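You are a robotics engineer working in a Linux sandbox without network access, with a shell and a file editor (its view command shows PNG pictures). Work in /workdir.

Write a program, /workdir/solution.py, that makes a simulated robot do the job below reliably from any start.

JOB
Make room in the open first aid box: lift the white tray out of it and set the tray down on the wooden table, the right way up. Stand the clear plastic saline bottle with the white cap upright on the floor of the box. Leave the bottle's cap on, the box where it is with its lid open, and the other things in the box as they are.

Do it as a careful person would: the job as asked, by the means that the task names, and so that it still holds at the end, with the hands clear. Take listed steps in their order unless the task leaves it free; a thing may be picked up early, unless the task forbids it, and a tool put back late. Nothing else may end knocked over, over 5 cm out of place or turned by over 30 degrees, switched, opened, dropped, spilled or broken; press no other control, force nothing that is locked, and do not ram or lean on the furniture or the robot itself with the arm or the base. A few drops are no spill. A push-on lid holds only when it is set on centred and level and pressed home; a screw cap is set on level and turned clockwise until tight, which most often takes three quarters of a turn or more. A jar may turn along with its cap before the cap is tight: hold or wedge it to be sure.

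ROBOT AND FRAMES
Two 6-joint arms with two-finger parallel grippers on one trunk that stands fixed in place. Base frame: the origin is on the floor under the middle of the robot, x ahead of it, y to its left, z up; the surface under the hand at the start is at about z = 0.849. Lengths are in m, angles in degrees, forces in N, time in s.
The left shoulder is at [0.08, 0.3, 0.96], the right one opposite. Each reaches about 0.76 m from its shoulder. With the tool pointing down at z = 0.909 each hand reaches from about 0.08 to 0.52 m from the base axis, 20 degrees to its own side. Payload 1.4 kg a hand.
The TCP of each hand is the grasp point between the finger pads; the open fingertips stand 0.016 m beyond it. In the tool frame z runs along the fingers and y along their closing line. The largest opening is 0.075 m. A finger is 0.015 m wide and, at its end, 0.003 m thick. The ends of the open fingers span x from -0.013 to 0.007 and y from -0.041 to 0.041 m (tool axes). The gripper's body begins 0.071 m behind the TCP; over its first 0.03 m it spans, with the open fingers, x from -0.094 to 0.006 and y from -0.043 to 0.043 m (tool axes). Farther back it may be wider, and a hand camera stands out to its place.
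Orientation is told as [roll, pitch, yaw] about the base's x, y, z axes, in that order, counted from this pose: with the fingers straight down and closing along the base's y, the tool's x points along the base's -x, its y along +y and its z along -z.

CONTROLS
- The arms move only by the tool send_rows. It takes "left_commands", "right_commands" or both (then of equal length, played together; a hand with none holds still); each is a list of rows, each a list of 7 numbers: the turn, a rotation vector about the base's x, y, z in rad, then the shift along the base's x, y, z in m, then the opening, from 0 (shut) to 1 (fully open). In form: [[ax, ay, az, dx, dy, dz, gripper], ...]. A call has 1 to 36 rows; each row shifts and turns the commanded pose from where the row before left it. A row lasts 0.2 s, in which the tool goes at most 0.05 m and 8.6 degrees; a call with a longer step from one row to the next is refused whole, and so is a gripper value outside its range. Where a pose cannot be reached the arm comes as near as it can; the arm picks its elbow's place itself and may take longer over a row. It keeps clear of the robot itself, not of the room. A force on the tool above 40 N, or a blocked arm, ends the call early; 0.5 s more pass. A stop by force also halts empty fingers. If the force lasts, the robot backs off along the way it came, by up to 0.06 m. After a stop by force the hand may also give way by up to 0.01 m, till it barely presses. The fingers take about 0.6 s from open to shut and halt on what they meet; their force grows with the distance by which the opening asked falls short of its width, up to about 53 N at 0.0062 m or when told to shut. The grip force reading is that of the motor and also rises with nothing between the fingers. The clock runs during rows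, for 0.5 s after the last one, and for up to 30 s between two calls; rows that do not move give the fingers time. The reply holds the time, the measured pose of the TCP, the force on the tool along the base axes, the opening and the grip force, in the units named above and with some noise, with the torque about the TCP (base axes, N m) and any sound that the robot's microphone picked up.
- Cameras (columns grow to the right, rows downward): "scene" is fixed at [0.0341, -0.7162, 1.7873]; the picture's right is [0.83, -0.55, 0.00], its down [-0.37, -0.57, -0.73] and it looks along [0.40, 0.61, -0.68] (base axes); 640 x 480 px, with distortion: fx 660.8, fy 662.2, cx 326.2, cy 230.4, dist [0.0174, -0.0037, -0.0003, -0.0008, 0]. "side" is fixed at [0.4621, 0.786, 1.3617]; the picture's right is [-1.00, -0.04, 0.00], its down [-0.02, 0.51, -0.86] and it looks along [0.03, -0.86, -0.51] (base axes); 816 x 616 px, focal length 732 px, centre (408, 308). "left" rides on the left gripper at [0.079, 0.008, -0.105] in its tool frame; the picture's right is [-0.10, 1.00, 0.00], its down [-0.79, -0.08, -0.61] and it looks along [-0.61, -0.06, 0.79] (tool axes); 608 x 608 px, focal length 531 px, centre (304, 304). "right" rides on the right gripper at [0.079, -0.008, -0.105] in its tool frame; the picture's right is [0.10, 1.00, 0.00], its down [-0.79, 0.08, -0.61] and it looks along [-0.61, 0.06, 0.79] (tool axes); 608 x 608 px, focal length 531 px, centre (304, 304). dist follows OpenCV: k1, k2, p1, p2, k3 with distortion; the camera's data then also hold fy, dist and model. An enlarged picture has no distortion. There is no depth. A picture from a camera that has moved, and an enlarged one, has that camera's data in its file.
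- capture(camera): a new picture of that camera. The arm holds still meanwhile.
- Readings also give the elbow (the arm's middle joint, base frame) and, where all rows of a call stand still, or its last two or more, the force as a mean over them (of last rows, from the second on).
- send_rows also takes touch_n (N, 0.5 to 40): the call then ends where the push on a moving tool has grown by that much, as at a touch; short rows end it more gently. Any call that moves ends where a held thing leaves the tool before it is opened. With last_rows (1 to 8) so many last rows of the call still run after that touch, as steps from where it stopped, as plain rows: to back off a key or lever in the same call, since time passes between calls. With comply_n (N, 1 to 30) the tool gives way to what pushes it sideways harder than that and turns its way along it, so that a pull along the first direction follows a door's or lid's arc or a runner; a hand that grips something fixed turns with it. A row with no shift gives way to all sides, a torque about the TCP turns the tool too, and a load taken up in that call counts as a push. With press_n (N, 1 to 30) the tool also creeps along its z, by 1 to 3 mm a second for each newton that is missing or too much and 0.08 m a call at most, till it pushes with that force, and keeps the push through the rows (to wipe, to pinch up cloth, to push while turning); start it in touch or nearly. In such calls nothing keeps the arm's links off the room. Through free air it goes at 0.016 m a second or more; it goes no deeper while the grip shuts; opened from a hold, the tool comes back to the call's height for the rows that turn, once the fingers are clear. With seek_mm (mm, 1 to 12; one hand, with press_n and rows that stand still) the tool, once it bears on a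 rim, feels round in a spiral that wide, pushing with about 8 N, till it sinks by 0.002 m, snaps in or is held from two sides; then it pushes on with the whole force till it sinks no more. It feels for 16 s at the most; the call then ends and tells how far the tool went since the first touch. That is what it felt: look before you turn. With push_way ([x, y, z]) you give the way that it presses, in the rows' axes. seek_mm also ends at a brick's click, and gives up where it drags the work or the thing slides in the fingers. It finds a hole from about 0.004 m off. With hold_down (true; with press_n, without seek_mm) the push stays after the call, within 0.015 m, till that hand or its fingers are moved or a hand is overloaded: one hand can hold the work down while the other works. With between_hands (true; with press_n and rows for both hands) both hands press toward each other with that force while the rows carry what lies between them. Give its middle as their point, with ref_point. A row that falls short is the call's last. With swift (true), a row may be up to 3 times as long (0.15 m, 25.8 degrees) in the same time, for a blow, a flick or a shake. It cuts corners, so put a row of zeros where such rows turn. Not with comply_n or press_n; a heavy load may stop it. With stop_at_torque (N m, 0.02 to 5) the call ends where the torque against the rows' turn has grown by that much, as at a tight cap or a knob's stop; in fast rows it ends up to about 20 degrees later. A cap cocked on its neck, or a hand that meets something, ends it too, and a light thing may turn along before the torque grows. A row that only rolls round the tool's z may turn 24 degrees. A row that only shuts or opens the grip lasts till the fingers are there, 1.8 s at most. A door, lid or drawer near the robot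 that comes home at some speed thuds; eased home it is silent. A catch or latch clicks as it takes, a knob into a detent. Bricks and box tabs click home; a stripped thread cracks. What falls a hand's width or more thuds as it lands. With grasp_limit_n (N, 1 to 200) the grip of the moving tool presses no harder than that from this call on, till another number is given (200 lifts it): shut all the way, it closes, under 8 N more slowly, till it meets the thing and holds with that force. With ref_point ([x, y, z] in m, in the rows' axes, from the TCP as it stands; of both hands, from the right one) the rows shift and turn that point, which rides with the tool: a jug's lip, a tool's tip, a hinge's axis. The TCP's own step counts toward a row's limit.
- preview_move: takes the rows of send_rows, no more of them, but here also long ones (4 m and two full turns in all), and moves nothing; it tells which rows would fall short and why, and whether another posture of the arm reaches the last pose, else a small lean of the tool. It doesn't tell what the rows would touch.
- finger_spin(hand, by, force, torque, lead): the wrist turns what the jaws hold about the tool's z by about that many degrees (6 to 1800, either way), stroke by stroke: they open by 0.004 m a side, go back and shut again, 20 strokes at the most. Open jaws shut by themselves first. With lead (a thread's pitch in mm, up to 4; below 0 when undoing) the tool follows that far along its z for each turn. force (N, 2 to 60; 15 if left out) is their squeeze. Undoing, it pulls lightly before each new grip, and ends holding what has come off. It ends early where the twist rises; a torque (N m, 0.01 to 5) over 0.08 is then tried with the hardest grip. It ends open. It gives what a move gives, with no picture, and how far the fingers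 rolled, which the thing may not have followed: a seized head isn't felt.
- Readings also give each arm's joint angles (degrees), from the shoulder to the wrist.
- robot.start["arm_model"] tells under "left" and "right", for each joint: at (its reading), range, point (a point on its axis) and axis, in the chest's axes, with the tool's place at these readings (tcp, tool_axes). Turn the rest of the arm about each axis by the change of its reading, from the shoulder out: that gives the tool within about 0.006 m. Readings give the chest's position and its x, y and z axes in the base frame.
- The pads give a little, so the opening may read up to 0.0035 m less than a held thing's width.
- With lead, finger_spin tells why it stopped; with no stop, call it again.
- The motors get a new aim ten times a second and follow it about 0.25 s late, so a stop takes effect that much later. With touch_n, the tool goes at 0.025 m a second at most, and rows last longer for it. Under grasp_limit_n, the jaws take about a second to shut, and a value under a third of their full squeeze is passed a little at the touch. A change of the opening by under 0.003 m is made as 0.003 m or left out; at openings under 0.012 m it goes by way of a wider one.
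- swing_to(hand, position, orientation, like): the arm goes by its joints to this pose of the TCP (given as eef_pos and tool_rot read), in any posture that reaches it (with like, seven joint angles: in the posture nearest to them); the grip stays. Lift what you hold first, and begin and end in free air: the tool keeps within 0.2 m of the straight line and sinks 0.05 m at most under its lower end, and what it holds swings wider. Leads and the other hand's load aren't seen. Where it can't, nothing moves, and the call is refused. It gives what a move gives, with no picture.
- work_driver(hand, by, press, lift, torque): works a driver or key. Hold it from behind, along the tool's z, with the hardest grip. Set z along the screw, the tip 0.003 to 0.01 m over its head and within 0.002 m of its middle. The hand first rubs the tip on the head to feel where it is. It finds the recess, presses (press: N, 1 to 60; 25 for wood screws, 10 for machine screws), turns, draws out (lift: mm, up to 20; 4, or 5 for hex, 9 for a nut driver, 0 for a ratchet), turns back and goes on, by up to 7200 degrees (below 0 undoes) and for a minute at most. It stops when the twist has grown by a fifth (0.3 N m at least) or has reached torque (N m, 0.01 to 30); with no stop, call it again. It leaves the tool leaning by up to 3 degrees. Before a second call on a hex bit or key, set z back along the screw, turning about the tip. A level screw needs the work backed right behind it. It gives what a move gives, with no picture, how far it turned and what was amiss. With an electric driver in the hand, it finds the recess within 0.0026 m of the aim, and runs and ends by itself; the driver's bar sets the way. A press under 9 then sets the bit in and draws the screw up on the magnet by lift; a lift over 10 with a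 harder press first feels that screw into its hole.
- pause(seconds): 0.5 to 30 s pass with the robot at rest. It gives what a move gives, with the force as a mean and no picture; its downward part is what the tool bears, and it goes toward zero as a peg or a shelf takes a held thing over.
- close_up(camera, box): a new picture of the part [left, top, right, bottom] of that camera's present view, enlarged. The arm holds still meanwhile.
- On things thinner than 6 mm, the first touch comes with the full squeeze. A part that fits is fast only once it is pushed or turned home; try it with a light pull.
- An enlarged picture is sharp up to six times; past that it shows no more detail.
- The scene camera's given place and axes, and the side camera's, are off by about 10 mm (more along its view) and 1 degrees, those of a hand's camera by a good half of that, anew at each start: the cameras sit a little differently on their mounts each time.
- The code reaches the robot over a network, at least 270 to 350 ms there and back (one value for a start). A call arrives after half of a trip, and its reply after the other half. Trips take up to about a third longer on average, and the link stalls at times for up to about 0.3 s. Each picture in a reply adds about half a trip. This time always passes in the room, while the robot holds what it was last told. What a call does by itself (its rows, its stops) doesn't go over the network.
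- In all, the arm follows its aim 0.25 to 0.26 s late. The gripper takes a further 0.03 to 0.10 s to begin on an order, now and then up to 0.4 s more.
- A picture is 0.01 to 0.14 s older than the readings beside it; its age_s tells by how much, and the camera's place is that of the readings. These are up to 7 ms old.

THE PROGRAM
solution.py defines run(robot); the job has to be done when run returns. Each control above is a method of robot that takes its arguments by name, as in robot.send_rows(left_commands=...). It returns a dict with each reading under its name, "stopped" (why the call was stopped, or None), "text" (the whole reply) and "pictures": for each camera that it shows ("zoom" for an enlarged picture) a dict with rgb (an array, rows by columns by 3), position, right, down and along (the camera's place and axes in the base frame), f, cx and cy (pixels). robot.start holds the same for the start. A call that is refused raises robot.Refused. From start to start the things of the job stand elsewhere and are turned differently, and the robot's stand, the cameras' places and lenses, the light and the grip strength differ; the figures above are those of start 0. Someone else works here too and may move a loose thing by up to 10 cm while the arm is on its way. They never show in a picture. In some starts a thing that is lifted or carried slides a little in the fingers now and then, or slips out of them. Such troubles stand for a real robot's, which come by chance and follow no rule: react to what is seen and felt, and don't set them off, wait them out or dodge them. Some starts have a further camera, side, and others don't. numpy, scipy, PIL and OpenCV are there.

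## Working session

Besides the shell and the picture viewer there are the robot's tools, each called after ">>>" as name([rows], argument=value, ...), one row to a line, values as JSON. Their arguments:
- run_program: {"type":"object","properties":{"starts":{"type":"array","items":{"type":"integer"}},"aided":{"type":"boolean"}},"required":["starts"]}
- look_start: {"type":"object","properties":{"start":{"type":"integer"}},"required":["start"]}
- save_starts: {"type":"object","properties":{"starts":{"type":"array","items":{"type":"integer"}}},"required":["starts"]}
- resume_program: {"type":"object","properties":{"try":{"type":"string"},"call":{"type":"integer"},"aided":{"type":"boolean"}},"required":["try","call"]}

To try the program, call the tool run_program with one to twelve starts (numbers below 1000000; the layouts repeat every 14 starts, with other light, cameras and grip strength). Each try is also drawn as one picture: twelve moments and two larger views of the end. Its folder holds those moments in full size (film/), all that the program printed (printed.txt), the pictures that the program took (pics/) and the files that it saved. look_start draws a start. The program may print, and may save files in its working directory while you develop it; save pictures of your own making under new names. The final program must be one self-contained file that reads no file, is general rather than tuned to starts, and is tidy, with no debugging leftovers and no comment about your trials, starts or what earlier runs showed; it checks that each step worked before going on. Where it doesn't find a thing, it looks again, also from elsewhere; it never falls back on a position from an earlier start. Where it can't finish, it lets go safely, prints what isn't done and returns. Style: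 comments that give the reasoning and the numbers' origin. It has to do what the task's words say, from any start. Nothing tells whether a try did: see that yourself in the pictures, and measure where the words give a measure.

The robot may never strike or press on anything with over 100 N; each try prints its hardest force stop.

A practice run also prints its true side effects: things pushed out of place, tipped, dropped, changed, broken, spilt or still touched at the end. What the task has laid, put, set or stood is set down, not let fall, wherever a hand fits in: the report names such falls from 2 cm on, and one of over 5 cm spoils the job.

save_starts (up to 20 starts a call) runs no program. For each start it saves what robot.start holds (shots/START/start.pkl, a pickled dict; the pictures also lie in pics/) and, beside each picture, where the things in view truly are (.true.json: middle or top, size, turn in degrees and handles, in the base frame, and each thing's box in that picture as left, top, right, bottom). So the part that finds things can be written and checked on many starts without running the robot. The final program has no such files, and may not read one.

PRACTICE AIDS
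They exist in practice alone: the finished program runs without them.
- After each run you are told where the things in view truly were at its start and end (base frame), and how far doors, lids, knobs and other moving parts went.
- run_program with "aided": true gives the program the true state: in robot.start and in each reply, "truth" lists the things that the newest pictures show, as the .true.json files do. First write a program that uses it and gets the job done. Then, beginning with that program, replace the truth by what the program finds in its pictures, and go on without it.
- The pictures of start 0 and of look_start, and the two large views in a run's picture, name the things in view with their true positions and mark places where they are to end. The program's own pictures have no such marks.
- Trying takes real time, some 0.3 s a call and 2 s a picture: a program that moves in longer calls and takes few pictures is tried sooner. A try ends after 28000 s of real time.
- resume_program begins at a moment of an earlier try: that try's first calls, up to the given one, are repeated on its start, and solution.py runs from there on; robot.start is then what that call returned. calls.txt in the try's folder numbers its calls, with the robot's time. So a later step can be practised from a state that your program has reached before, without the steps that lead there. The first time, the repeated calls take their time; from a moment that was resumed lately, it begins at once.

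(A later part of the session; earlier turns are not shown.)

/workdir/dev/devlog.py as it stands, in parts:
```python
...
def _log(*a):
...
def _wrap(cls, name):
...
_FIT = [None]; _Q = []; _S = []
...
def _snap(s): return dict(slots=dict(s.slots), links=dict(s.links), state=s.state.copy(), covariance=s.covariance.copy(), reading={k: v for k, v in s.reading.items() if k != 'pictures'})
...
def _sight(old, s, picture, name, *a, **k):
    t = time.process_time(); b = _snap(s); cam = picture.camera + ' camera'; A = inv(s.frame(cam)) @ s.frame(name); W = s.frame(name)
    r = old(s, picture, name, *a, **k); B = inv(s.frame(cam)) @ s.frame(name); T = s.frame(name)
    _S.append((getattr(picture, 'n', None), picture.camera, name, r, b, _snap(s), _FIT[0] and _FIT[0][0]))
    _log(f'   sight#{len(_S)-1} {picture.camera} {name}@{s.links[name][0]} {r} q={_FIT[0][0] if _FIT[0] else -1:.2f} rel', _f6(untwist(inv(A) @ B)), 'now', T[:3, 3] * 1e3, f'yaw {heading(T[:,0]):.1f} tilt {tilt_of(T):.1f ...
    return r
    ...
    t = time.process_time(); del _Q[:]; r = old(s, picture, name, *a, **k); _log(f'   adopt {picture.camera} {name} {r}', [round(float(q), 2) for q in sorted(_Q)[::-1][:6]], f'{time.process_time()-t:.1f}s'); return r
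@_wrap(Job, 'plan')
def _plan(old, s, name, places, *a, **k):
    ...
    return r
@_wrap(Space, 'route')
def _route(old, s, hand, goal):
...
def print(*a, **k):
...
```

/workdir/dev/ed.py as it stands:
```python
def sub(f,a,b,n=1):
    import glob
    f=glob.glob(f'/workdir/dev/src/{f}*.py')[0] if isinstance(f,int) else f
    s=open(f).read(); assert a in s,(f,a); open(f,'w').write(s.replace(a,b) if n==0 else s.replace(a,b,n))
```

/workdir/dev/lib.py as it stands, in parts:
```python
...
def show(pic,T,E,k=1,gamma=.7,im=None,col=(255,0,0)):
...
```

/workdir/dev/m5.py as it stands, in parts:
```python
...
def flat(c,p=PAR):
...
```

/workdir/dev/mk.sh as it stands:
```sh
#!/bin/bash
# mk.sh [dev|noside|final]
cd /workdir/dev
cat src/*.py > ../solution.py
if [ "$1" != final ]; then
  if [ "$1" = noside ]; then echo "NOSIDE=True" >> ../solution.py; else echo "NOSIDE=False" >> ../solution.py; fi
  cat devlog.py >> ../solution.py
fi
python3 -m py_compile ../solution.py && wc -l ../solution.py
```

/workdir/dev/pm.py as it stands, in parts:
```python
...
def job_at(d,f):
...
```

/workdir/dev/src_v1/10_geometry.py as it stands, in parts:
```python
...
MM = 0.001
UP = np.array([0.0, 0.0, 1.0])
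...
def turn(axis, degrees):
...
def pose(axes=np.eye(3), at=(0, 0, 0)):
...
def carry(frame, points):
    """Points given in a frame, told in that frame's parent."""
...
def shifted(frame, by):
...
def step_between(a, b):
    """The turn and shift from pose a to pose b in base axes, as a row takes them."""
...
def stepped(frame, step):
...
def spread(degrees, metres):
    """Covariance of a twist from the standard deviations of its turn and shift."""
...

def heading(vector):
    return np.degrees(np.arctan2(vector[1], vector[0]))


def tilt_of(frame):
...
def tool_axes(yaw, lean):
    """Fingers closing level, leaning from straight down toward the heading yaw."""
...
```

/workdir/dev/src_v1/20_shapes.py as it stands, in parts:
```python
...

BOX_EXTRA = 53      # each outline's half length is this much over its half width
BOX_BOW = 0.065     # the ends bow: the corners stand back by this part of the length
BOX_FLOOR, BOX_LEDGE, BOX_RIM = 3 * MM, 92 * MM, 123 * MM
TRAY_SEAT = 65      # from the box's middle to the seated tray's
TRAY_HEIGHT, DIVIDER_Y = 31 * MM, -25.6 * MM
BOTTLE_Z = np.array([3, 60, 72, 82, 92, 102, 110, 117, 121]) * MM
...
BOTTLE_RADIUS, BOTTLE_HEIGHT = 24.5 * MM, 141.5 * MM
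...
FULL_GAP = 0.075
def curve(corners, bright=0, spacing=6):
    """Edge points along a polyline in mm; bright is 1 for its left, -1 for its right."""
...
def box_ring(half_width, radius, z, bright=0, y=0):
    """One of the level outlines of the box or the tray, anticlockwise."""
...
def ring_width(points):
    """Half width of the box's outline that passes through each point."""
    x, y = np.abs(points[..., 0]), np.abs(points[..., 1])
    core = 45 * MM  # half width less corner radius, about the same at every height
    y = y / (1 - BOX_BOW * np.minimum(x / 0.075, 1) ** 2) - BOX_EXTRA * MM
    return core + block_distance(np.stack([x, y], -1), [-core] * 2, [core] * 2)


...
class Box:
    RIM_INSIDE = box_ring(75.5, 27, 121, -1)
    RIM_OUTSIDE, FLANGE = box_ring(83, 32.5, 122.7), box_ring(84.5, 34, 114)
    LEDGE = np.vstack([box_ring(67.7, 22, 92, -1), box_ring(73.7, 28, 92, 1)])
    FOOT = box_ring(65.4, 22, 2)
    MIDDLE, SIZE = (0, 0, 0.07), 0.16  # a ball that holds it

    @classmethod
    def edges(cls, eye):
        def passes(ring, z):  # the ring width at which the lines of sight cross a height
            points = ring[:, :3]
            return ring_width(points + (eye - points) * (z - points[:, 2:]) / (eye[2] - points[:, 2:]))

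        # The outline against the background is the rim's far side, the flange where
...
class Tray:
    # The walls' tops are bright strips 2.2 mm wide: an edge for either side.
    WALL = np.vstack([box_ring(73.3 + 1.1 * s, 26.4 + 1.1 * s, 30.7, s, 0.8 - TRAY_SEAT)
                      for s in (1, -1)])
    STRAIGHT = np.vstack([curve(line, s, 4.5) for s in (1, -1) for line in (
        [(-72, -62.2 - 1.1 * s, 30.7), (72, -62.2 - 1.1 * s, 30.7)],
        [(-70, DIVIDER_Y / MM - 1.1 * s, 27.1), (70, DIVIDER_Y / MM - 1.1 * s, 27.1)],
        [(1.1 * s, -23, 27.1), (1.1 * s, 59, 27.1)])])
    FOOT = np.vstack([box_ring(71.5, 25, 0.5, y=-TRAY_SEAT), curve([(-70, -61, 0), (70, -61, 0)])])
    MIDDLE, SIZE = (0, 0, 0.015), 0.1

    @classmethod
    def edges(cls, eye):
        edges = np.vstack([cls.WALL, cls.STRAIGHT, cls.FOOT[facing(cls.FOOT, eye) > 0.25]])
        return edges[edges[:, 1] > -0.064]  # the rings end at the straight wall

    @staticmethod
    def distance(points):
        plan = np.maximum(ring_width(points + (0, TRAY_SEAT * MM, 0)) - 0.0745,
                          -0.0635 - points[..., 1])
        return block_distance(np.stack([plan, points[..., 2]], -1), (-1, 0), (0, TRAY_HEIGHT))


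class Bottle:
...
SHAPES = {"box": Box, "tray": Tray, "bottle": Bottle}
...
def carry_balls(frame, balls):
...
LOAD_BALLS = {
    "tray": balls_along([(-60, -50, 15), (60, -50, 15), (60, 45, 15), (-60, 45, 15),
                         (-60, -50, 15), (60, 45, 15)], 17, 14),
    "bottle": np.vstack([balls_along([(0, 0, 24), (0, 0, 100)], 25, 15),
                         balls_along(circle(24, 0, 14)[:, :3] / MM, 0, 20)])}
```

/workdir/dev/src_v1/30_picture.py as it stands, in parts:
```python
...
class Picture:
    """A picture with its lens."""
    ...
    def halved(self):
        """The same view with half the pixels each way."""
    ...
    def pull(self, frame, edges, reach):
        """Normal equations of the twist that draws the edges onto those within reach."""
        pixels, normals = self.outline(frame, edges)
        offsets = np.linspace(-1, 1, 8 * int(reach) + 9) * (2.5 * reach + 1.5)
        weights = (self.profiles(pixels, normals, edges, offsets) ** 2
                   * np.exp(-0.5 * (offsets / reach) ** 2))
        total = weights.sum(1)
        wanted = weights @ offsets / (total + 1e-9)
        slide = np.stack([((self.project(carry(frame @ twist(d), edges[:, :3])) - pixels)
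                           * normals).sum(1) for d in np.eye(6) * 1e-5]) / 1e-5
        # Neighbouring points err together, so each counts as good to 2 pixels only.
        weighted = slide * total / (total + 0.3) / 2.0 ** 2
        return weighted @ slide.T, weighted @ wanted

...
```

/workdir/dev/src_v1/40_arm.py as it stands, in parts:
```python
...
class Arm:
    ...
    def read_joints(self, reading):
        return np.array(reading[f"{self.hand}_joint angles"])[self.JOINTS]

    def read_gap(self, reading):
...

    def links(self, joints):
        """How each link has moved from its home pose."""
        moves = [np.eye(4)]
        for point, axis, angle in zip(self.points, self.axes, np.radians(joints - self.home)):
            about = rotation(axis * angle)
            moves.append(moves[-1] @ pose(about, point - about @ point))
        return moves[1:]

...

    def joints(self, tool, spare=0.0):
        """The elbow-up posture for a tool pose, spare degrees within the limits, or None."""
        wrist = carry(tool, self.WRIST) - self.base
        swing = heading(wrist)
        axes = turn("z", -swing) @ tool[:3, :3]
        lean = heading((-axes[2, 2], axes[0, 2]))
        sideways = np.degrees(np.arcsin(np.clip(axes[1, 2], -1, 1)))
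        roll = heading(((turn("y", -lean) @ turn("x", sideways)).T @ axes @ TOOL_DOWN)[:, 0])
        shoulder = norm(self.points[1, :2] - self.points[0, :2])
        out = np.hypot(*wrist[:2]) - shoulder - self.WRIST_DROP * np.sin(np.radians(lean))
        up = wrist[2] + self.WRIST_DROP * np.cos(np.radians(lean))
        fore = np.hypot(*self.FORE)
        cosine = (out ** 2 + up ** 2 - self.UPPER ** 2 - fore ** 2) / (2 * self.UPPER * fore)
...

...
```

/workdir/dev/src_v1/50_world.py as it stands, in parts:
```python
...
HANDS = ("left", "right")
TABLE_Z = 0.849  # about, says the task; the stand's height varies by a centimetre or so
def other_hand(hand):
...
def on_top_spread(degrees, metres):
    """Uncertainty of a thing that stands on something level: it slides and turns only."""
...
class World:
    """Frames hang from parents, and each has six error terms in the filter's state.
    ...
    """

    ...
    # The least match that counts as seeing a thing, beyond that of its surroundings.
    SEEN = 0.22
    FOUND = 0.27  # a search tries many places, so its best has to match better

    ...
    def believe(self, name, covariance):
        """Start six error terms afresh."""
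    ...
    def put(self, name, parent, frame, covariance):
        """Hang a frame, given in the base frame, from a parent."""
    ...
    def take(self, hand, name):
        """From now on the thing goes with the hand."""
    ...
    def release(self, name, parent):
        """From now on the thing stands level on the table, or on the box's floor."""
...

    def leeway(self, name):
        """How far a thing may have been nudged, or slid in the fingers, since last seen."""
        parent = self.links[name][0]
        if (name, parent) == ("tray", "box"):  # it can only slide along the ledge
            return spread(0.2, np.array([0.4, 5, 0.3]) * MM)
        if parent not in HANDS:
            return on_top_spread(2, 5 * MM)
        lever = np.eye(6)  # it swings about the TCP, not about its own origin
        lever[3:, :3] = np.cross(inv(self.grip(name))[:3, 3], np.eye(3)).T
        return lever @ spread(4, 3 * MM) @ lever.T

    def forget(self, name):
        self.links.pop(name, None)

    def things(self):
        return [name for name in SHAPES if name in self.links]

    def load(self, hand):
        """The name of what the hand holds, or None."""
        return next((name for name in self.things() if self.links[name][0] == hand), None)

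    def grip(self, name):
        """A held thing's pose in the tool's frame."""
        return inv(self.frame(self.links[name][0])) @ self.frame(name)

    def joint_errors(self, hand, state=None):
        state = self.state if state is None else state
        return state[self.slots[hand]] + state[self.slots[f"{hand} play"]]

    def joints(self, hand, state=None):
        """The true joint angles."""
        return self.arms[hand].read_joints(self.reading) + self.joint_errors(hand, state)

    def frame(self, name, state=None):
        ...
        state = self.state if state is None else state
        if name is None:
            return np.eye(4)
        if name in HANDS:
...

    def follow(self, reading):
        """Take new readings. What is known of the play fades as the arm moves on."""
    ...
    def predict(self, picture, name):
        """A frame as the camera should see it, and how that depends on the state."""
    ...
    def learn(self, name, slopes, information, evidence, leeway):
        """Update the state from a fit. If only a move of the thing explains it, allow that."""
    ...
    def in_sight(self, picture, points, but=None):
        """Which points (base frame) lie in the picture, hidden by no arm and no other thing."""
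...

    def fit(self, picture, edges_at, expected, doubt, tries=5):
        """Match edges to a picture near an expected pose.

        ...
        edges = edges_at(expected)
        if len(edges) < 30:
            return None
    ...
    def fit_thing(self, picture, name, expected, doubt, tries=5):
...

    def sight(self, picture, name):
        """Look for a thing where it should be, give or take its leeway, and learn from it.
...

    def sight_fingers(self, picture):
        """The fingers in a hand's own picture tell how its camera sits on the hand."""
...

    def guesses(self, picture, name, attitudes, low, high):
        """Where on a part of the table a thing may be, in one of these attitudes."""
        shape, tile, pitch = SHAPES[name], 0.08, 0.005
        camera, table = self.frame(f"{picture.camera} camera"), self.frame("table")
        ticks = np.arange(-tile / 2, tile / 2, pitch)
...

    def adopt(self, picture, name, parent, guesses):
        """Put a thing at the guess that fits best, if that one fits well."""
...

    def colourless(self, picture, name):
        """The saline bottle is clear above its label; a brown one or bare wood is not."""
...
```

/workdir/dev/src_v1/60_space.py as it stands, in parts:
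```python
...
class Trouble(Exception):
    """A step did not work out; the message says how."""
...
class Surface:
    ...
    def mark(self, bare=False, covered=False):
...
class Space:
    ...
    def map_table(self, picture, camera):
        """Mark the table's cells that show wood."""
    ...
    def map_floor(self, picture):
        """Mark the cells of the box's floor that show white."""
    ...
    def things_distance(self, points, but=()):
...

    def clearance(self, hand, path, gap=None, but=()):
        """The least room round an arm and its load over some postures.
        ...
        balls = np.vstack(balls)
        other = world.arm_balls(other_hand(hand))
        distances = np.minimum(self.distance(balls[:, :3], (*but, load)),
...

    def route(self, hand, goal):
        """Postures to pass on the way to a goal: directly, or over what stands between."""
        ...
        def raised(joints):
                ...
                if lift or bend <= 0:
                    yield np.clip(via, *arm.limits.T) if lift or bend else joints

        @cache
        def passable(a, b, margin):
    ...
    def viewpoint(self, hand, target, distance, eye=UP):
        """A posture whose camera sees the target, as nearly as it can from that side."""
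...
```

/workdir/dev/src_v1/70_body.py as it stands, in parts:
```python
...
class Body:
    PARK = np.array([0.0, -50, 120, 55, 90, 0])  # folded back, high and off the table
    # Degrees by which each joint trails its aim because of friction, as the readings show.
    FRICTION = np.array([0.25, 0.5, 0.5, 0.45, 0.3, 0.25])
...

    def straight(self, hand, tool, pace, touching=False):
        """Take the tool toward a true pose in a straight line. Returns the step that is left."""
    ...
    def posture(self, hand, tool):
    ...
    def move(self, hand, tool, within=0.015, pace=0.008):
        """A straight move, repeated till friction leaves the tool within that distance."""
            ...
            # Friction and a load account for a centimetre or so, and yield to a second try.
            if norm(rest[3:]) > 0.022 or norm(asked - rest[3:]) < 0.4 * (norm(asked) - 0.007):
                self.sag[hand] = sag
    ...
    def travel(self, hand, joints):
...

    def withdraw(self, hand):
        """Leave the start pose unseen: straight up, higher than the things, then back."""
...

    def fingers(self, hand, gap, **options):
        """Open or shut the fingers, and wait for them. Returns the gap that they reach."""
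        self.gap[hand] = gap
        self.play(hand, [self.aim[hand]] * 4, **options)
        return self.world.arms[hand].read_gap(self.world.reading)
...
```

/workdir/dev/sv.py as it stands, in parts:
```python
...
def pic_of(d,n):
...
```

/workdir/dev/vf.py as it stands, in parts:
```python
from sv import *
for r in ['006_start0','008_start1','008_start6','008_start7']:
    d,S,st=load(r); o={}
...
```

```bash
cd /workdir/dev; python3 - <<'E'
from ed import sub
import glob,re
def between(n,a,b,new):
    f=glob.glob(f'src/{n}*.py')[0]; s=open(f).read(); i=s.index(a); j=s.index(b,i) if b else len(s); open(f,'w').write(s[:i]+new+s[j:])
# shapes
sub(20,"BOX_EXTRA = 53      #","BOX_EXTRA = 53.4    #")
sub(20,"BOX_BOW = 0.065 ","BOX_BOW = 0.032 ")
sub(20,"31 * MM, -25.6 * MM","31 * MM, -26.2 * MM")
sub(20,"core = 45 * MM","core = 42 * MM")
between(20,"    RIM_INSIDE =","    MIDDLE, SIZE = (0, 0, 0.07), 0.16",'''    RIM_INSIDE = box_ring(76.1, 34, 120.8, -1)
    RIM_OUTSIDE, FLANGE = box_ring(83.1, 38, 122.7), box_ring(83.3, 38, 119.8)
    LEDGE = np.vstack([box_ring(68, 29, 91.6, -1), box_ring(73.4, 32.3, 92.3, 1)])
    FOOT = box_ring(65.3, 27.5, 1)
''')
between(20,"    WALL = np.vstack","    MIDDLE, SIZE = (0, 0, 0.015)",'''    WALL = np.vstack([box_ring(72.3 + s, 32.2 + s, 30.7, s, -0.5 - TRAY_SEAT) for s in (1, -1)])
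    STRAIGHT = np.vstack([curve(line, s, 4.5) for s in (1, -1) for line in (
        [(-72, -62.4 - s, 30.7), (72, -62.4 - s, 30.7)],
        [(-70, DIVIDER_Y / MM - s, 28.3), (70, DIVIDER_Y / MM - s, 28.3)],
        [(s, -23, 26.4), (s, 59, 26.4)])])
    FOOT = np.vstack([box_ring(70.4, 31.5, 0.7, y=-TRAY_SEAT),
                      curve([(-70, -60.8, 0.7), (70, -60.8, 0.7)])])
''')
sub(20,"bright strips 2.2 mm","bright strips 2 mm")
sub(10,"def heading(",'''def spread_about(pivot, covariance):
    """The covariance of a twist about a pivot, as that of a twist about the pivot's parent."""
    axes = pivot[:3, :3]
    lever = np.block([[axes, 0 * axes], [np.cross(pivot[:3, 3], axes.T).T, axes]])
    return lever @ covariance @ lever.T


def heading(''')
sub(30,'''        # Neighbouring points err together, so each counts as good to 2 pixels only.
        weighted = slide * total / (total + 0.3) / 2.0 ** 2
''','''        # Neighbouring points err together, so each counts as good to 2 pixels and 1.5 mm only.
        noise = np.hypot(2, 1.5 * MM * self.focal[0] / carry(frame, edges[:, :3])[:, 2])
        weighted = slide * total / (total + 0.3) / noise ** 2
''')
sub(40,'''    def links(self''','''    def read_squeeze(self, reading):
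        return reading[f"{self.hand}_gripper_force"]

    def links(self''')
# world
between(50,"    def leeway(","    def joint_errors",'''    def leeway(self, name):
        """How far a thing may have been nudged, or slid in the fingers, since last seen."""
        parent, frame = self.parent(name), self.frame(name)
        if (name, parent) == ("tray", "box"):  # it can only slide along the ledge
            return spread(0.2, np.array([0.4, 5, 0.3]) * MM)
        if parent in HANDS:
            return spread_about(inv(self.grip(name)), spread((3, 5, 3), 3 * MM))
        middle = inv(frame) @ pose(at=carry(frame, SHAPES[name].MIDDLE))
        return spread_about(middle, spread(5, 5 * MM) if parent == "askew"
                            else on_top_spread(2, 5 * MM))

    def forget(self, name):
        """A thing's place is no longer known, nor that of what it holds."""
        for thing in self.things():
            if name in (thing, self.parent(thing)):
                del self.links[thing]

    def things(self):
        return [name for name in SHAPES if name in self.links]

    def parent(self, name):
        """The table, the box or a hand; "askew" if it rests on edges; None if unknown."""
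        return self.links.get(name, [None])[0]

    def load(self, hand):
        """The name of what the hand holds, or None."""
        return next((name for name in SHAPES if self.parent(name) == hand), None)

    def grip(self, name):
        """A held thing's pose in the tool's frame."""
        return inv(self.frame(self.parent(name))) @ self.frame(name)

''')
sub(50,'        if name is None:\n','        if name in (None, "askew"):\n')
between(50,"    def sight(self","    def sight_fingers",'''    def share(self, picture, name):
        """The part of a thing's edges that the picture should show."""
        frame = self.frame(name)
        edges = SHAPES[name].edges(carry(inv(frame), self.frame(f"{picture.camera} camera")[:3, 3]))
        return self.in_sight(picture, carry(frame, edges[:, :3]), name).sum() / max(len(edges), 1)

    def sight(self, picture, name, stray=1):
        """Look for a thing where it should be, within stray times its leeway, and learn from it.

        True if it is seen, False if it isn't there, None if the picture can't tell.
        """
        # A small piece of outline would match something else. A hand's camera is so near
        # that less of it will do.
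        if self.share(picture, name) < (0.2 if picture.camera in HANDS else 0.4):
            return None
        expected, slopes = self.predict(picture, name)
        leeway = stray ** 2 * self.leeway(name)
        doubt = 2 * slopes @ self.covariance @ slopes.T + self.SIGHT_NOISE + leeway
        fit = self.fit_thing(picture, name, expected, doubt, 8)
        if fit is None or fit[0] < (self.FOUND if stray > 1 or name == "box" else self.SEEN):
            return False
        self.learn(name, slopes, *fit[1:], leeway)
        return True

''')
sub(50,"doubt, tries=5):\n        camera","doubt, tries):\n        camera")
sub(50,"        if len(edges) < 30:","        if len(edges) < 20:")
sub(50,"    SEEN = 0.22\n    FOUND = 0.27 ","    SEEN = 0.22\n    FOUND = 0.29 ")
between(50,"    def guesses(","        camera, table",'''    def guesses(self, picture, name, attitudes, low, high, tile=0.08):
        """Where over a part of the table a thing may be, in one of these attitudes."""
        shape, pitch = SHAPES[name], 0.005
''')
between(50,"    def adopt(","    def colourless",'''    def adopt(self, picture, name, guesses):
        """Put a thing at the guess (a parent and a pose) that fits best, if it fits well."""
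        def quality(parent, frame):
            self.put(name, parent, frame, 0)
            # A mostly hidden outline would match the rim of whatever hides it.
            if self.share(picture, name) < 0.5 or not self.colourless(picture, name):
                return 0
            expected, slopes = self.predict(picture, name)
            doubt = slopes @ self.covariance @ slopes.T + self.SIGHT_NOISE + self.leeway(name)
            fit = self.fit_thing(picture, name, expected, doubt, 2)
            # A thing that is free to tilt always fits a little better.
            return fit[0] - 0.05 * (parent == "askew") if fit else 0

        qualities = [quality(*guess) for guess in guesses]
        if max(qualities, default=0) >= self.FOUND:
            self.put(name, *guesses[np.argmax(qualities)], 0)
            self.believe(name, 4 * self.leeway(name))
            if self.sight(picture, name):
                return True
        self.forget(name)
        return False

''')
# space
sub(60,'''    def route(self''','''    def way_up(self, hand, joints, height):
        """Postures a centimetre apart, straight up from this one, leaning where reach demands."""
        arm, path = self.world.arms[hand], [joints]
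        axis = np.cross(arm.tool(joints)[:3, 3] - arm.base, UP)
        steps = [np.r_[np.radians(lean) * axis / norm(axis), 0.01 * UP] for lean in (0, 2, 4, 6)]
        for _ in range(round(height / 0.01)):
            higher = [arm.joints(stepped(arm.tool(path[-1]), step), -2) for step in steps]
            path += [joints for joints in higher if joints is not None][:1]
        return path

    def route(self''')
sub(60,'''                    yield np.clip(via, *arm.limits.T) if lift or bend else joints
''','''                    yield np.clip(via, *arm.limits.T) if lift or bend else joints
            yield from self.way_up(hand, joints, 0.12)[4::4]
''')
between(60,"    def clearance(","        other = world",'''    def bulk(self, hand, joints, gap=None, but=()):
        """Balls that cover an arm, and its load unless that is named in but."""
        world, arm, load = self.world, self.world.arms[hand], self.world.load(hand)
        balls = arm.balls(joints, arm.read_gap(world.reading) if gap is None else gap)
        if load in (None, *but):
            return balls
        return np.vstack([balls, carry_balls(arm.tool(joints) @ world.grip(load), LOAD_BALLS[load])])

    def clearance(self, hand, path, gap=None, but=()):
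        """The least room round an arm and its load over some postures.

        The things named in but count neither as obstacles nor as a load.
        """
        world, load = self.world, self.world.load(hand)
        balls = np.vstack([self.bulk(hand, joints, gap, but) for joints in path])
''')
sub(40,'''    def joints(self, tool''','''    def levers(self, joints):
        """The torque on each joint from a newton of weight at the TCP."""
        links = self.links(joints)
        tcp = (links[-1] @ self.home_tool)[:3, 3]
        return np.array([link[:3, :3] @ axis @ np.cross(UP, tcp - carry(link, point))
                         for link, axis, point in zip(links, self.axes, self.points)])

    def joints(self, tool''')
# body
between(70,"    # Degrees by which each joint","    def straight(",'''    # From the readings: the degrees by which each joint trails its aim because of friction,
    # the degrees by which it yields to a newton metre, and the things' weights in N.
    FRICTION = np.array([0.15, 0.6, 0.5, 0.4, 0.2, 0.2])
    YIELD = np.array([0.7, 0.7, 0.9, 5, 5, 5])
    WEIGHT = {None: 0, "tray": 0.4, "bottle": 1.8}

    def __init__(self, robot, world, space):
        self.robot, self.world, self.space = robot, world, space
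        # Rows count from the commanded pose, so that is kept here, as joint angles.
        self.aim = {hand: arm.read_joints(robot.start) for hand, arm in world.arms.items()}
        # The aim leads the joints: for friction, for the weight borne, and for what is left.
        self.drag, self.sag = ({hand: np.zeros(6) for hand in HANDS} for _ in range(2))
        self.borne = {hand: 0 for hand in HANDS}
        self.gap = {hand: FULL_GAP for hand in HANDS}
        self.fixed_cameras = sorted(set(robot.start["pictures"]) - set(HANDS))

    def play(self, hand, aims, **options):
        """Send one row for each aim."""
        arm = self.world.arms[hand]
        for first in range(0, len(aims), 36):
            some = aims[first:first + 36]
            poses = [arm.tool(aim) for aim in (self.aim[hand], *some)]
            rows = [[*step_between(a, b).tolist(), float(self.gap[hand] / FULL_GAP)]
                    for a, b in zip(poses, poses[1:])]
            try:
                reply = self.robot.send_rows(**{f"{hand}_commands": rows}, **options)
            except self.robot.Refused as refusal:
                raise Trouble(f"a move was refused: {refusal}") from refusal
            self.world.follow(reply)
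            self.aim[hand] = some[-1]
            if reply["stopped"]:  # the robot now holds the pose that it measured
                self.aim[hand], self.borne[hand] = arm.read_joints(reply), 0
                self.sag[hand] = self.drag[hand] = np.zeros(6)
                raise Trouble(reply["stopped"])

    def trace(self, hand, postures, pace, touching=False):
        """Pass through true postures, easing in and out, at about pace metres a row.

        With touching, the load is expected to come to rest on something on the way.
        """
        arm, errors = self.world.arms[hand], self.world.joint_errors(hand)
        path = np.vstack([np.linspace(a, b, int(np.abs(a - b).max()) + 2)
                          for a, b in zip(postures, postures[1:])])
        poses = [arm.tool(joints) for joints in path]
        steps = np.array([step_between(a, b) for a, b in zip(poses, poses[1:])])
        # A row may go 0.05 m or 0.15 rad, so a radian counts as a third of a metre.
        run = np.r_[0, np.cumsum(np.maximum(norm(steps[:, :3], axis=1) / 3,
                                            norm(steps[:, 3:], axis=1)) + 1e-9)]
        times = np.linspace(0, 1, int(run[-1] / pace) + 3)
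        eased = run[-1] * times ** 2 * (3 - 2 * times)
        path = np.stack([np.interp(eased, run, angles) for angles in path.T], 1) - errors
        weight, aims = 0 if touching else self.WEIGHT[self.world.load(hand)], []
        for before, joints in zip(path, path[1:]):
            self.drag[hand] = np.clip(self.drag[hand] + 0.7 * (joints - before),
                                      -self.FRICTION, self.FRICTION)
            self.borne[hand] += np.clip(weight - self.borne[hand], -0.3, 0.3)
            aims.append(joints + self.drag[hand] + self.sag[hand]
                        - self.YIELD * self.borne[hand] * arm.levers(joints))
        self.play(hand, aims + aims[-1:])
        if not touching:  # part of a miss is chance, so only part of it is learnt
            self.sag[hand] = self.sag[hand] + 0.7 * (path[-1] - arm.read_joints(self.world.reading))

''')
sub(70,"if norm(rest[3:]) > 0.022 or norm(asked - rest[3:]) < 0.4 * (norm(asked) - 0.007):","if norm(rest[3:]) > 0.025 or norm(asked - rest[3:]) < 0.4 * (norm(asked) - 0.012):")
between(70,"    def withdraw(","    def fingers(",'''    def rise(self, hand):
        """Go straight up till the hand is higher than the bottle, wherever that stands."""
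        path = self.space.way_up(hand, self.world.joints(hand), 0.2)
        lowest = [np.min(balls[:, 2] - balls[:, 3])
                  for balls in (self.space.bulk(hand, joints) for joints in path)]
        enough = self.world.frame("table")[2, 3] + BOTTLE_HEIGHT + self.space.MARGIN
        last = np.argmax(np.minimum(lowest, enough))
        if last:
            self.trace(hand, path[:last + 1], 0.012)

''')
sub(70,"        self.gap[hand] = gap\n","        self.gap[hand] = min(gap, FULL_GAP)\n")
E
cat > src/80_eyes.py <<'E'
# ----------------------------------------------------------------------------
# Looking for things and for room.
# ----------------------------------------------------------------------------

def bottle_attitudes(tilts, floor):
    """The bottle tipped every way, its foot's edge on the floor, its middle over the origin."""
    attitudes = []
    for tilt in tilts:
        sine = np.sin(np.radians(tilt))
        for yaw in np.linspace(0, 360, int(1 + 48 * sine), endpoint=False):
            axes = turn("z", yaw) @ turn("y", tilt)
            attitudes.append(pose(axes, (*-(axes @ Bottle.MIDDLE)[:2], floor + BOTTLE_RADIUS * sine)))
    return attitudes


class Eyes:
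    def __init__(self, world, space, body):
        self.world, self.space, self.body = world, space, body
        self.calibrated = set()  # the hands whose camera has had a good sight of the box
        self.fallen = set()      # the things that have left the fingers, and may lie any way

    def look(self, camera, name, stray=1):
        """A new sight of a known thing; the box, if in view, steadies the camera first."""
        picture = self.body.picture(camera, name)
        if name != "box" and camera in HANDS:
            self.steady(picture)
        return self.world.sight(picture, name, stray)

    def steady(self, picture):
        """Learn where a hand's camera is from the box. Seen flat, its rings run together."""
        world = self.world
        return ("box" in world.things()
                and (world.frame(f"{picture.camera} camera")[2, 3]
                     > world.frame("box")[2, 3] + BOX_RIM + 0.06)
                and world.sight(picture, "box", stray=0))

    def confirm(self, name, stray=1):
        """True if a fixed camera sees the thing, False if one should, else None."""
        sights = [self.look(camera, name, stray) for camera in self.body.fixed_cameras]
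        return max((sight for sight in sights if sight is not None), default=None)

    def view_with(self, hand, target, distance, eye):
        """A picture of a place from a free hand, or None if it can't be had."""
        if self.world.load(hand):
            return None
        if not self.world.load(other_hand(hand)):
            self.body.park(other_hand(hand))
        joints = self.space.viewpoint(hand, target, distance, eye)
        if joints is None:
            return None
        self.body.travel(hand, joints)
        if self.body.gap[hand] < FULL_GAP:  # open fingers leave the picture's middle free
            self.body.fingers(hand, FULL_GAP)
        return self.body.picture(hand)

    def calibrate(self, hand):
        """Show an arm much of the box first: an unsure camera could mistake a corner of it."""
        for distance in (0.3, 0.38):
            if hand not in self.calibrated and "box" in self.world.things():
                target = carry(self.world.frame("box"), (0, 0.03 * self.world.arms[hand].side, 0.1))
                picture = self.view_with(hand, target, distance, (-1, 0, 3))
                if picture and self.steady(picture):
                    self.calibrated.add(hand)

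    def view(self, target, distance=0.33, eye=UP):
        """A picture of a place from the nearer hand that can take it, or None."""
        for hand in sorted(HANDS, key=lambda hand: norm(self.world.arms[hand].base - target)):
            self.calibrate(hand)
            picture = self.view_with(hand, target, distance, eye)
            if picture:
                self.steady(picture)
                return picture
        return None

    def locate(self, name):
        """Bring a thing's pose up to date, from as many views as it takes."""
        world = self.world
        if name in world.things():
            if self.confirm(name) or self.inspect(name):
                return
            world.forget(name)
        for any_way in sorted({name in self.fallen, True}):
            for camera in self.body.fixed_cameras:
                for around in [None] if name == "box" else ["box", None]:
                    if (self.search(self.body.picture(camera, around), name, around, any_way)
                            and self.confirm(name) and (not any_way or self.inspect(name))):
                        return
                    world.forget(name)
            if name != "box":
                picture = self.view(carry(world.frame("box"), (0, 0.03, 0.05)))
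                if (picture and self.search(picture.halved(), name, "box", any_way)
                        and world.sight(picture, name)):
                    return
                world.forget(name)
            for y in (-0.15, 0.1, 0.35, -0.4):
                picture = self.view(np.array([0.5, y, TABLE_Z + 0.05]), 0.42, (-1, 0, 1.3))
                if (picture and self.search(picture.halved(), name, None, any_way)
                        and world.sight(picture, name)):
                    return
                world.forget(name)
        raise Trouble(f"the {name} is nowhere to be seen")

    def inspect(self, name):
        """A close look at a known thing with a hand's camera."""
        picture = self.view(carry(self.world.frame(name), SHAPES[name].MIDDLE), 0.28, (-1, 0, 2))
        return picture and self.world.sight(picture, name)

    def search(self, picture, name, around, any_way):
        """Find a thing in one picture: in the box if around says so, else on the table."""
        world = self.world

        def anywhere(parent, attitudes, *region):
            return [(parent, frame) for frame in world.guesses(picture, name, attitudes, *region)]

        if around is None:
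            # The box's lid opens away from the robot.
            yaws = {"box": range(-60, 61, 6), "tray": range(0, 360, 8), "bottle": [0]}[name]
            region = self.space.LOW, self.space.HIGH
            guesses = anywhere("table", [pose(turn("z", yaw)) for yaw in yaws], *region)
            if any_way and name == "bottle":
                guesses += anywhere("table", bottle_attitudes([90], 0), *region)
        elif name == "tray":
            guesses = [("box", world.frame("box") @ pose(turn("z", yaw), (0, y * MM, BOX_LEDGE)))
                       for yaw in (0, 180) for y in np.linspace(-TRAY_SEAT, TRAY_SEAT, 11)]
        elif any_way:
            middle = world.frame("box")[:2, 3]
            region = middle - (0.06, 0.1), middle + (0.06, 0.1), 0.04
            guesses = (anywhere("box", bottle_attitudes([0], BOX_FLOOR), *region)
                       + anywhere("askew", bottle_attitudes(range(10, 91, 10), BOX_FLOOR), *region))
        else:
            return False
        return world.adopt(picture, name, guesses)

    def survey_table(self, places):
        """Look down on the table at some places, given in the box's frame."""
        world, views = self.world, []
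        for x, y in places:
            picture = self.view(carry(world.frame("box"), (x, y, 0)), 0.36)
            if picture:
                views.append((picture,
                              inv(world.frame("box")) @ world.frame(f"{picture.camera} camera")))
        # Later sights still shift the whole estimate, so the views are tied to the box.
        for picture, camera in views:
            self.space.map_table(picture, world.frame("box") @ camera)
        self.body.park_free_hands()
        self.glance_at_table()

    def glance_at_table(self):
        for camera in self.body.fixed_cameras:
            self.space.map_table(self.body.picture(camera), self.world.frame(f"{camera} camera"))

    def survey_floor(self):
        """Look down into both ends of the box."""
        self.space.floor.mark(covered=True)
        for y in (0.075, -0.075):
            picture = self.view(carry(self.world.frame("box"), (0, y, 0)))
            if picture:
                self.space.map_floor(picture)
        self.body.park_free_hands()


E
python3 - <<'E'
import sys; sys.path.insert(0,'/workdir/dev')
from ed import sub
sub(70,'''    def rise(self''','''    def park_free_hands(self):
        for hand in HANDS:
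            if not self.world.load(hand):
                self.park(hand)

    def rise(self''')
E
cat >> ed.py <<'E'
def between(n,a,b,new):
    import glob
    f=glob.glob(f'/workdir/dev/src/{n}*.py')[0] if isinstance(n,int) else n; s=open(f).read(); i=s.index(a); j=s.index(b,i) if b else len(s); open(f,'w').write(s[:i]+new+s[j:])
E
cat > src/85_plans.py <<'E'
# ----------------------------------------------------------------------------
# Choosing grips and places.
# ----------------------------------------------------------------------------

# A pose in a parent's frame, and the height from which to come straight down on it.
Place = namedtuple("Place", "parent frame hover")
# A grip is the thing's pose in the tool's frame.
Plan = namedtuple("Plan", "name hand grip place")

HOVER = 0.06  # lifts the tray clear of the rim, and a load clear of the clutter
# The fingers' opening round a thing: the tray's narrow compartment is 35 mm wide.
OPEN = {"tray": 0.028, "bottle": 0.06}


class Planner:
    def __init__(self, world, space):
        self.world, self.space = world, space

    def grips(self, hand, name):
        """The grips that the hand can reach, each with how awkward it is."""
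        arm, frame = self.world.arms[hand], self.world.frame(name)
        if name == "tray":
            # Pinch the cross divider beside the lengthwise one, the tips 4 mm off the floor.
            holds = [(yaw, lean, (x * MM, DIVIDER_Y, 23.5 * MM), lean + abs(x) / 3)
                     for yaw, xs in ((0, (-30, -42)), (180, (30, 42)))
                     for lean, x in product(range(20, 49, 4), xs)]
        else:
            # Only the cap stands out of the box, and it is the bottle's stiffest part. A
            # leaning pad reaches less far down, so the TCP goes lower then.
            if tilt_of(frame) < 10:
                toward = heading(frame[:3, :3].T @ (frame[:3, 3] - arm.base))
                ways = product(toward + np.array([0, 20, -20, 40, -40]), range(25, 76, 5), [25])
            else:  # fallen: the fingers close level, and lean as the box will need it
                ways = product(heading(frame[2]) + np.array([0, 180]), range(-75, 76, 5), [65])
            holds = [(yaw, lean, UP * np.interp(lean, (30, 60), (0.133, 0.129)), abs(lean - best))
                     for yaw, lean, best in ways]
        for yaw, lean, at, awkward in holds:
            tool = pose(tool_axes(yaw, lean), at)
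            joints = arm.joints(frame @ tool)
            if joints is not None:
                yield awkward + norm(joints[4:] - (90, 0)) / 3, hand, inv(tool)

    def can_descend(self, hand, name, tool, hover, play):
        """Whether the tool can come straight down on a pose, also if it leans play degrees less."""
        arm = self.world.arms[hand]
        top = shifted(tool, UP * hover)
        if arm.joints(top, 3) is None or arm.joints(top @ pose(turn("y", play)), 1) is None:
            return False
        path = [arm.joints(shifted(tool, UP * z), 3) for z in np.linspace(0, hover, 5)]
        return (all(joints is not None for joints in path)
                and self.space.clearance(hand, path, OPEN[name], but=[name]) > (4 + play / 2) * MM)

    def first_served(self, hand, name, grip, places, play=0):
        """The first of the places on which the hand can set a thing that it holds so."""
        for place in places:
            goal, yaws = self.world.frame(place.parent) @ place.frame, [0]
            if name == "bottle":  # it is round, so the hand may come from where it likes
                natural = (heading(goal[:3, 3] - self.world.arms[hand].base)
                           - heading((goal @ inv(grip))[:3, 1]) + 90)
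                yaws = [natural + yaw for yaw in sorted(range(-120, 121, 20), key=abs)]
            for about in (pose(turn("z", yaw)) for yaw in yaws):
                if self.can_descend(hand, name, goal @ about @ inv(grip), place.hover, play):
                    return place._replace(frame=place.frame @ about)
        return None

    def plan(self, name, places):
        """A hand and a grip that serve both the thing and the best place they can, or None."""
        frame = self.world.frame(name)
        grips = sorted((grip for hand in HANDS for grip in self.grips(hand, name)),
                       key=lambda grip: grip[0])
        options = [(hand, grip) for _, hand, grip in grips
                   if self.can_descend(hand, name, frame @ inv(grip), HOVER, 3)]
        for play in (8, 3):  # keep reach to spare for a slide in the fingers
            for place, (hand, grip) in product(places, options):
                if self.first_served(hand, name, grip, [place], play):
                    return Plan(name, hand, grip, place)
        return None

    def table_room(self, name):
        """For each cell of the table, the distance to the nearest thing but this one."""
        surface = self.space.table
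        points = carry(self.world.frame("table"), surface.points)
        return np.min([surface.room.ravel(),  # the box is widest at its rim
                       *(self.space.things_distance(points + UP * z, [name]) for z in (0.02, 0.11))],
                      axis=0)

    def is_free(self, name, place):
        """Whether a place on the table is still bare."""
        under = SHAPES[name].distance(carry(inv(place.frame), self.space.table.points + 0.01 * UP))
        return self.table_room(name)[under < MM].min() > 5 * MM

    def table_places(self, name, near, spare=0.01, reserved=None):
        """Places with that much bare table all round, the roomiest and nearest first."""
        surface, room = self.space.table, self.table_room(name)
        if reserved:
            room = np.minimum(room, Tray.distance(carry(inv(reserved.frame), surface.points)) / 2)
        room = room.reshape(surface.room.shape).astype(np.float32)
        points = carry(self.world.frame("table"), surface.points).reshape(*room.shape, 3)
        reach = np.min([norm(points - arm.base, axis=2) for arm in self.world.arms.values()], 0)
        ticks = np.arange(-20, 21) * surface.cell
        patch = np.stack(np.meshgrid(ticks, ticks, 0.01, indexing="ij"), -1)[:, :, 0]
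        sample, ranked = (np.indices(room.shape) % 5 == 0).all(0), []
        for yaw in range(-180, 180, 10) if name == "tray" else [0]:
            footprint = SHAPES[name].distance(patch @ turn("z", yaw)) < MM
            around = cv2.erode(room, footprint.astype(np.uint8))
            # A millimetre of room is worth 3 cm of way or 20 degrees of turning.
            merit = np.minimum(around, 0.032) - norm(points - near, axis=2) / 30 - abs(yaw) / 20 * MM
            peaks = merit == ndimage.maximum_filter(merit, 3)
            for cell in np.flatnonzero((peaks | sample) & (around > spare) & (reach < 0.68)):
                hover = HOVER if around.flat[cell] > self.space.MARGIN else BOTTLE_HEIGHT + 0.015
                ranked.append((merit.flat[cell],
                               Place("table", pose(turn("z", yaw), surface.points[cell]), hover)))
        return [place for _, place in sorted(ranked, key=lambda entry: -entry[0])]

    def floor_places(self):
        """Places for the bottle on the box's bare floor, the roomiest first."""
        floor = self.space.floor
        room = ndimage.gaussian_filter(floor.room, 2).ravel()
        return [Place("box", pose(at=floor.points[cell]), BOX_RIM + 0.022)
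                for cell in np.argsort(-room)[:40:4] if floor.room.flat[cell] > BOTTLE_RADIUS]

    def place_without_bottle(self):
        """Where the tray could go if the bottle were not in the way, or None."""
        world, table = self.world, self.space.table
        under = Bottle.distance(carry(inv(world.frame("bottle")) @ world.frame("table"), table.points))
        table.mark(bare=(under < 0.015).reshape(table.bare.shape))  # it stands on bare table
        link = world.links.pop("bottle")
        plan = self.plan("tray", self.table_places("tray", world.frame("tray")[:3, 3]))
        world.links["bottle"] = link
        return plan and plan.place


E
cat > src/90_job.py <<'E'
# ----------------------------------------------------------------------------
# The job.
# ----------------------------------------------------------------------------

class Job:
    SQUEEZE = 22  # N: over ten times the full bottle's weight, and far from the 53 N at hand
    # The gaps that the fingers read on the 2 mm divider and on the 28 mm cap.
    HELD = {"tray": (1 * MM, 6 * MM), "bottle": (22 * MM, 34 * MM)}

    def __init__(self, robot):
        self.world = World(robot.start)
        self.space = Space(self.world)
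        self.body = Body(robot, self.world, self.space)
        self.eyes = Eyes(self.world, self.space, self.body)
        self.planner = Planner(self.world, self.space)
        self.plan = None  # the move under way
        for hand in HANDS:
            self.world.sight_fingers(Picture(hand, robot.start["pictures"][hand]))

    # -- handling

    def pick(self):
        world, body = self.world, self.body
        name, hand, grip, _ = self.plan

        def tool(above):
            return shifted(world.frame(name) @ inv(grip), UP * above)

        self.eyes.calibrate(hand)
        body.fingers(hand, OPEN[name])
        body.travel(hand, body.posture(hand, tool(HOVER)))
        # Look before every stage: the thing may have been moved meanwhile.
        for above, below in ((HOVER, 0.03), (0.03, 0), (0, 0)):
            before = tool(0)[:3, 3]
            seen = self.eyes.look(hand, name)
            if not seen:
                seen = self.eyes.confirm(name) or seen
            if seen is False or norm(tool(0)[:3, 3] - before) > 0.008 + above / 4:
                world.forget(name)
                raise Trouble(f"the {name} is not where it was")
            body.move(hand, tool(above), within=3 * MM + above / 20)
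            body.move(hand, tool(below), within=2.5 * MM + below / 20)
        body.fingers(hand, 0, grasp_limit_n=self.SQUEEZE)
        if not self.holds(hand, name):
            raise Trouble(f"the fingers missed the {name}")
        away = np.zeros(3)
        if (name, world.parent(name)) == ("tray", "box"):  # off the box's end wall
            away = -6 * MM * world.frame(name)[:3, 1]
        world.take(hand, name)
        body.move(hand, shifted(world.frame(hand), UP * HOVER + away), pace=0.005)

    def holds(self, hand, name):
        """Whether the fingers have shut on something of this thing's width."""
        arm, (least, most) = self.world.arms[hand], self.HELD[name]
        for _ in range(3):
            if arm.read_squeeze(self.world.reading) < self.SQUEEZE / 3:  # they are still closing
                self.body.fingers(hand, 0)
        return least < arm.read_gap(self.world.reading) < most

    def check_load(self, hand, name):
        """Feel that the thing is still in the fingers, and see how it sits there now."""
        if not self.holds(hand, name):
            raise Trouble(f"the {name} has left the fingers")
        picture = self.body.picture(hand)
        self.eyes.steady(picture)
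        near = self.world.sight(picture, name)
        if near is False:
            near = self.world.sight(picture, name, stray=3)
        # Once the grip is known, what the fixed cameras see tells of the arm alone.
        far = self.eyes.confirm(name, stray=3 if near is False else 0)
        if not (near or far) and False in (near, far):
            raise Trouble(f"the {name} is not seen in the fingers")

    def places_for(self, name):
        """The planned place, and others in case the grip has slid or the place is taken."""
        planner, planned = self.planner, self.plan.place
        near = (self.world.frame(planned.parent) @ planned.frame)[:3, 3]
        if planned.parent == "box":
            yield from planner.floor_places()
            near = self.handy_spot()
        elif planner.is_free(name, planned):
            yield planned
        yield from planner.table_places(name, near)

    def check_place(self, name, place):
        """Make sure that nothing has been moved while the load was on its way."""
        for other in self.world.things():
            if other != name and self.eyes.confirm(other) is False:
                self.world.forget(other)
                raise Trouble(f"the {other} is not where it was")
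        if place.parent == "table":
            self.eyes.glance_at_table()
            if not self.planner.is_free(name, place):
                raise Trouble(f"the place for the {name} is taken")

    def put_down(self):
        world, body = self.world, self.body
        name, hand = self.plan[:2]
        self.check_load(hand, name)
        place = self.planner.first_served(hand, name, world.grip(name), self.places_for(name))
        if place is None:
            raise Trouble(f"no place for the {name} is within reach")

        def tool(above):
            goal = world.frame(place.parent) @ place.frame
            return shifted(goal @ inv(world.grip(name)), UP * above)

        body.travel(hand, body.posture(hand, tool(place.hover)))
        self.check_place(name, place)
        heights = [place.hover, *(z for z in (0.085, 0.04, 0.012) if z < place.hover - 0.03)]
        for above, below in zip(heights, heights[1:] + [0.01]):
            self.check_load(hand, name)
            body.move(hand, tool(above), within=5 * MM)
            body.move(hand, tool(below), within=4 * MM + below / 20, pace=0.006)
        # Joint friction swamps the force reading at such small loads, so the touch is told
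        # from the hand staying behind its aim. The soft arm then presses with a newton or two.
        for depth in (0.006, 0.012, 0.018):
            behind = -body.straight(hand, tool(-depth), 0.002, touching=True)[5]
            if behind > 0.004:
                break
        print("touch", depth, step_between(tool(0), world.frame(hand))[3:] / MM)
        self.check_load(hand, name)
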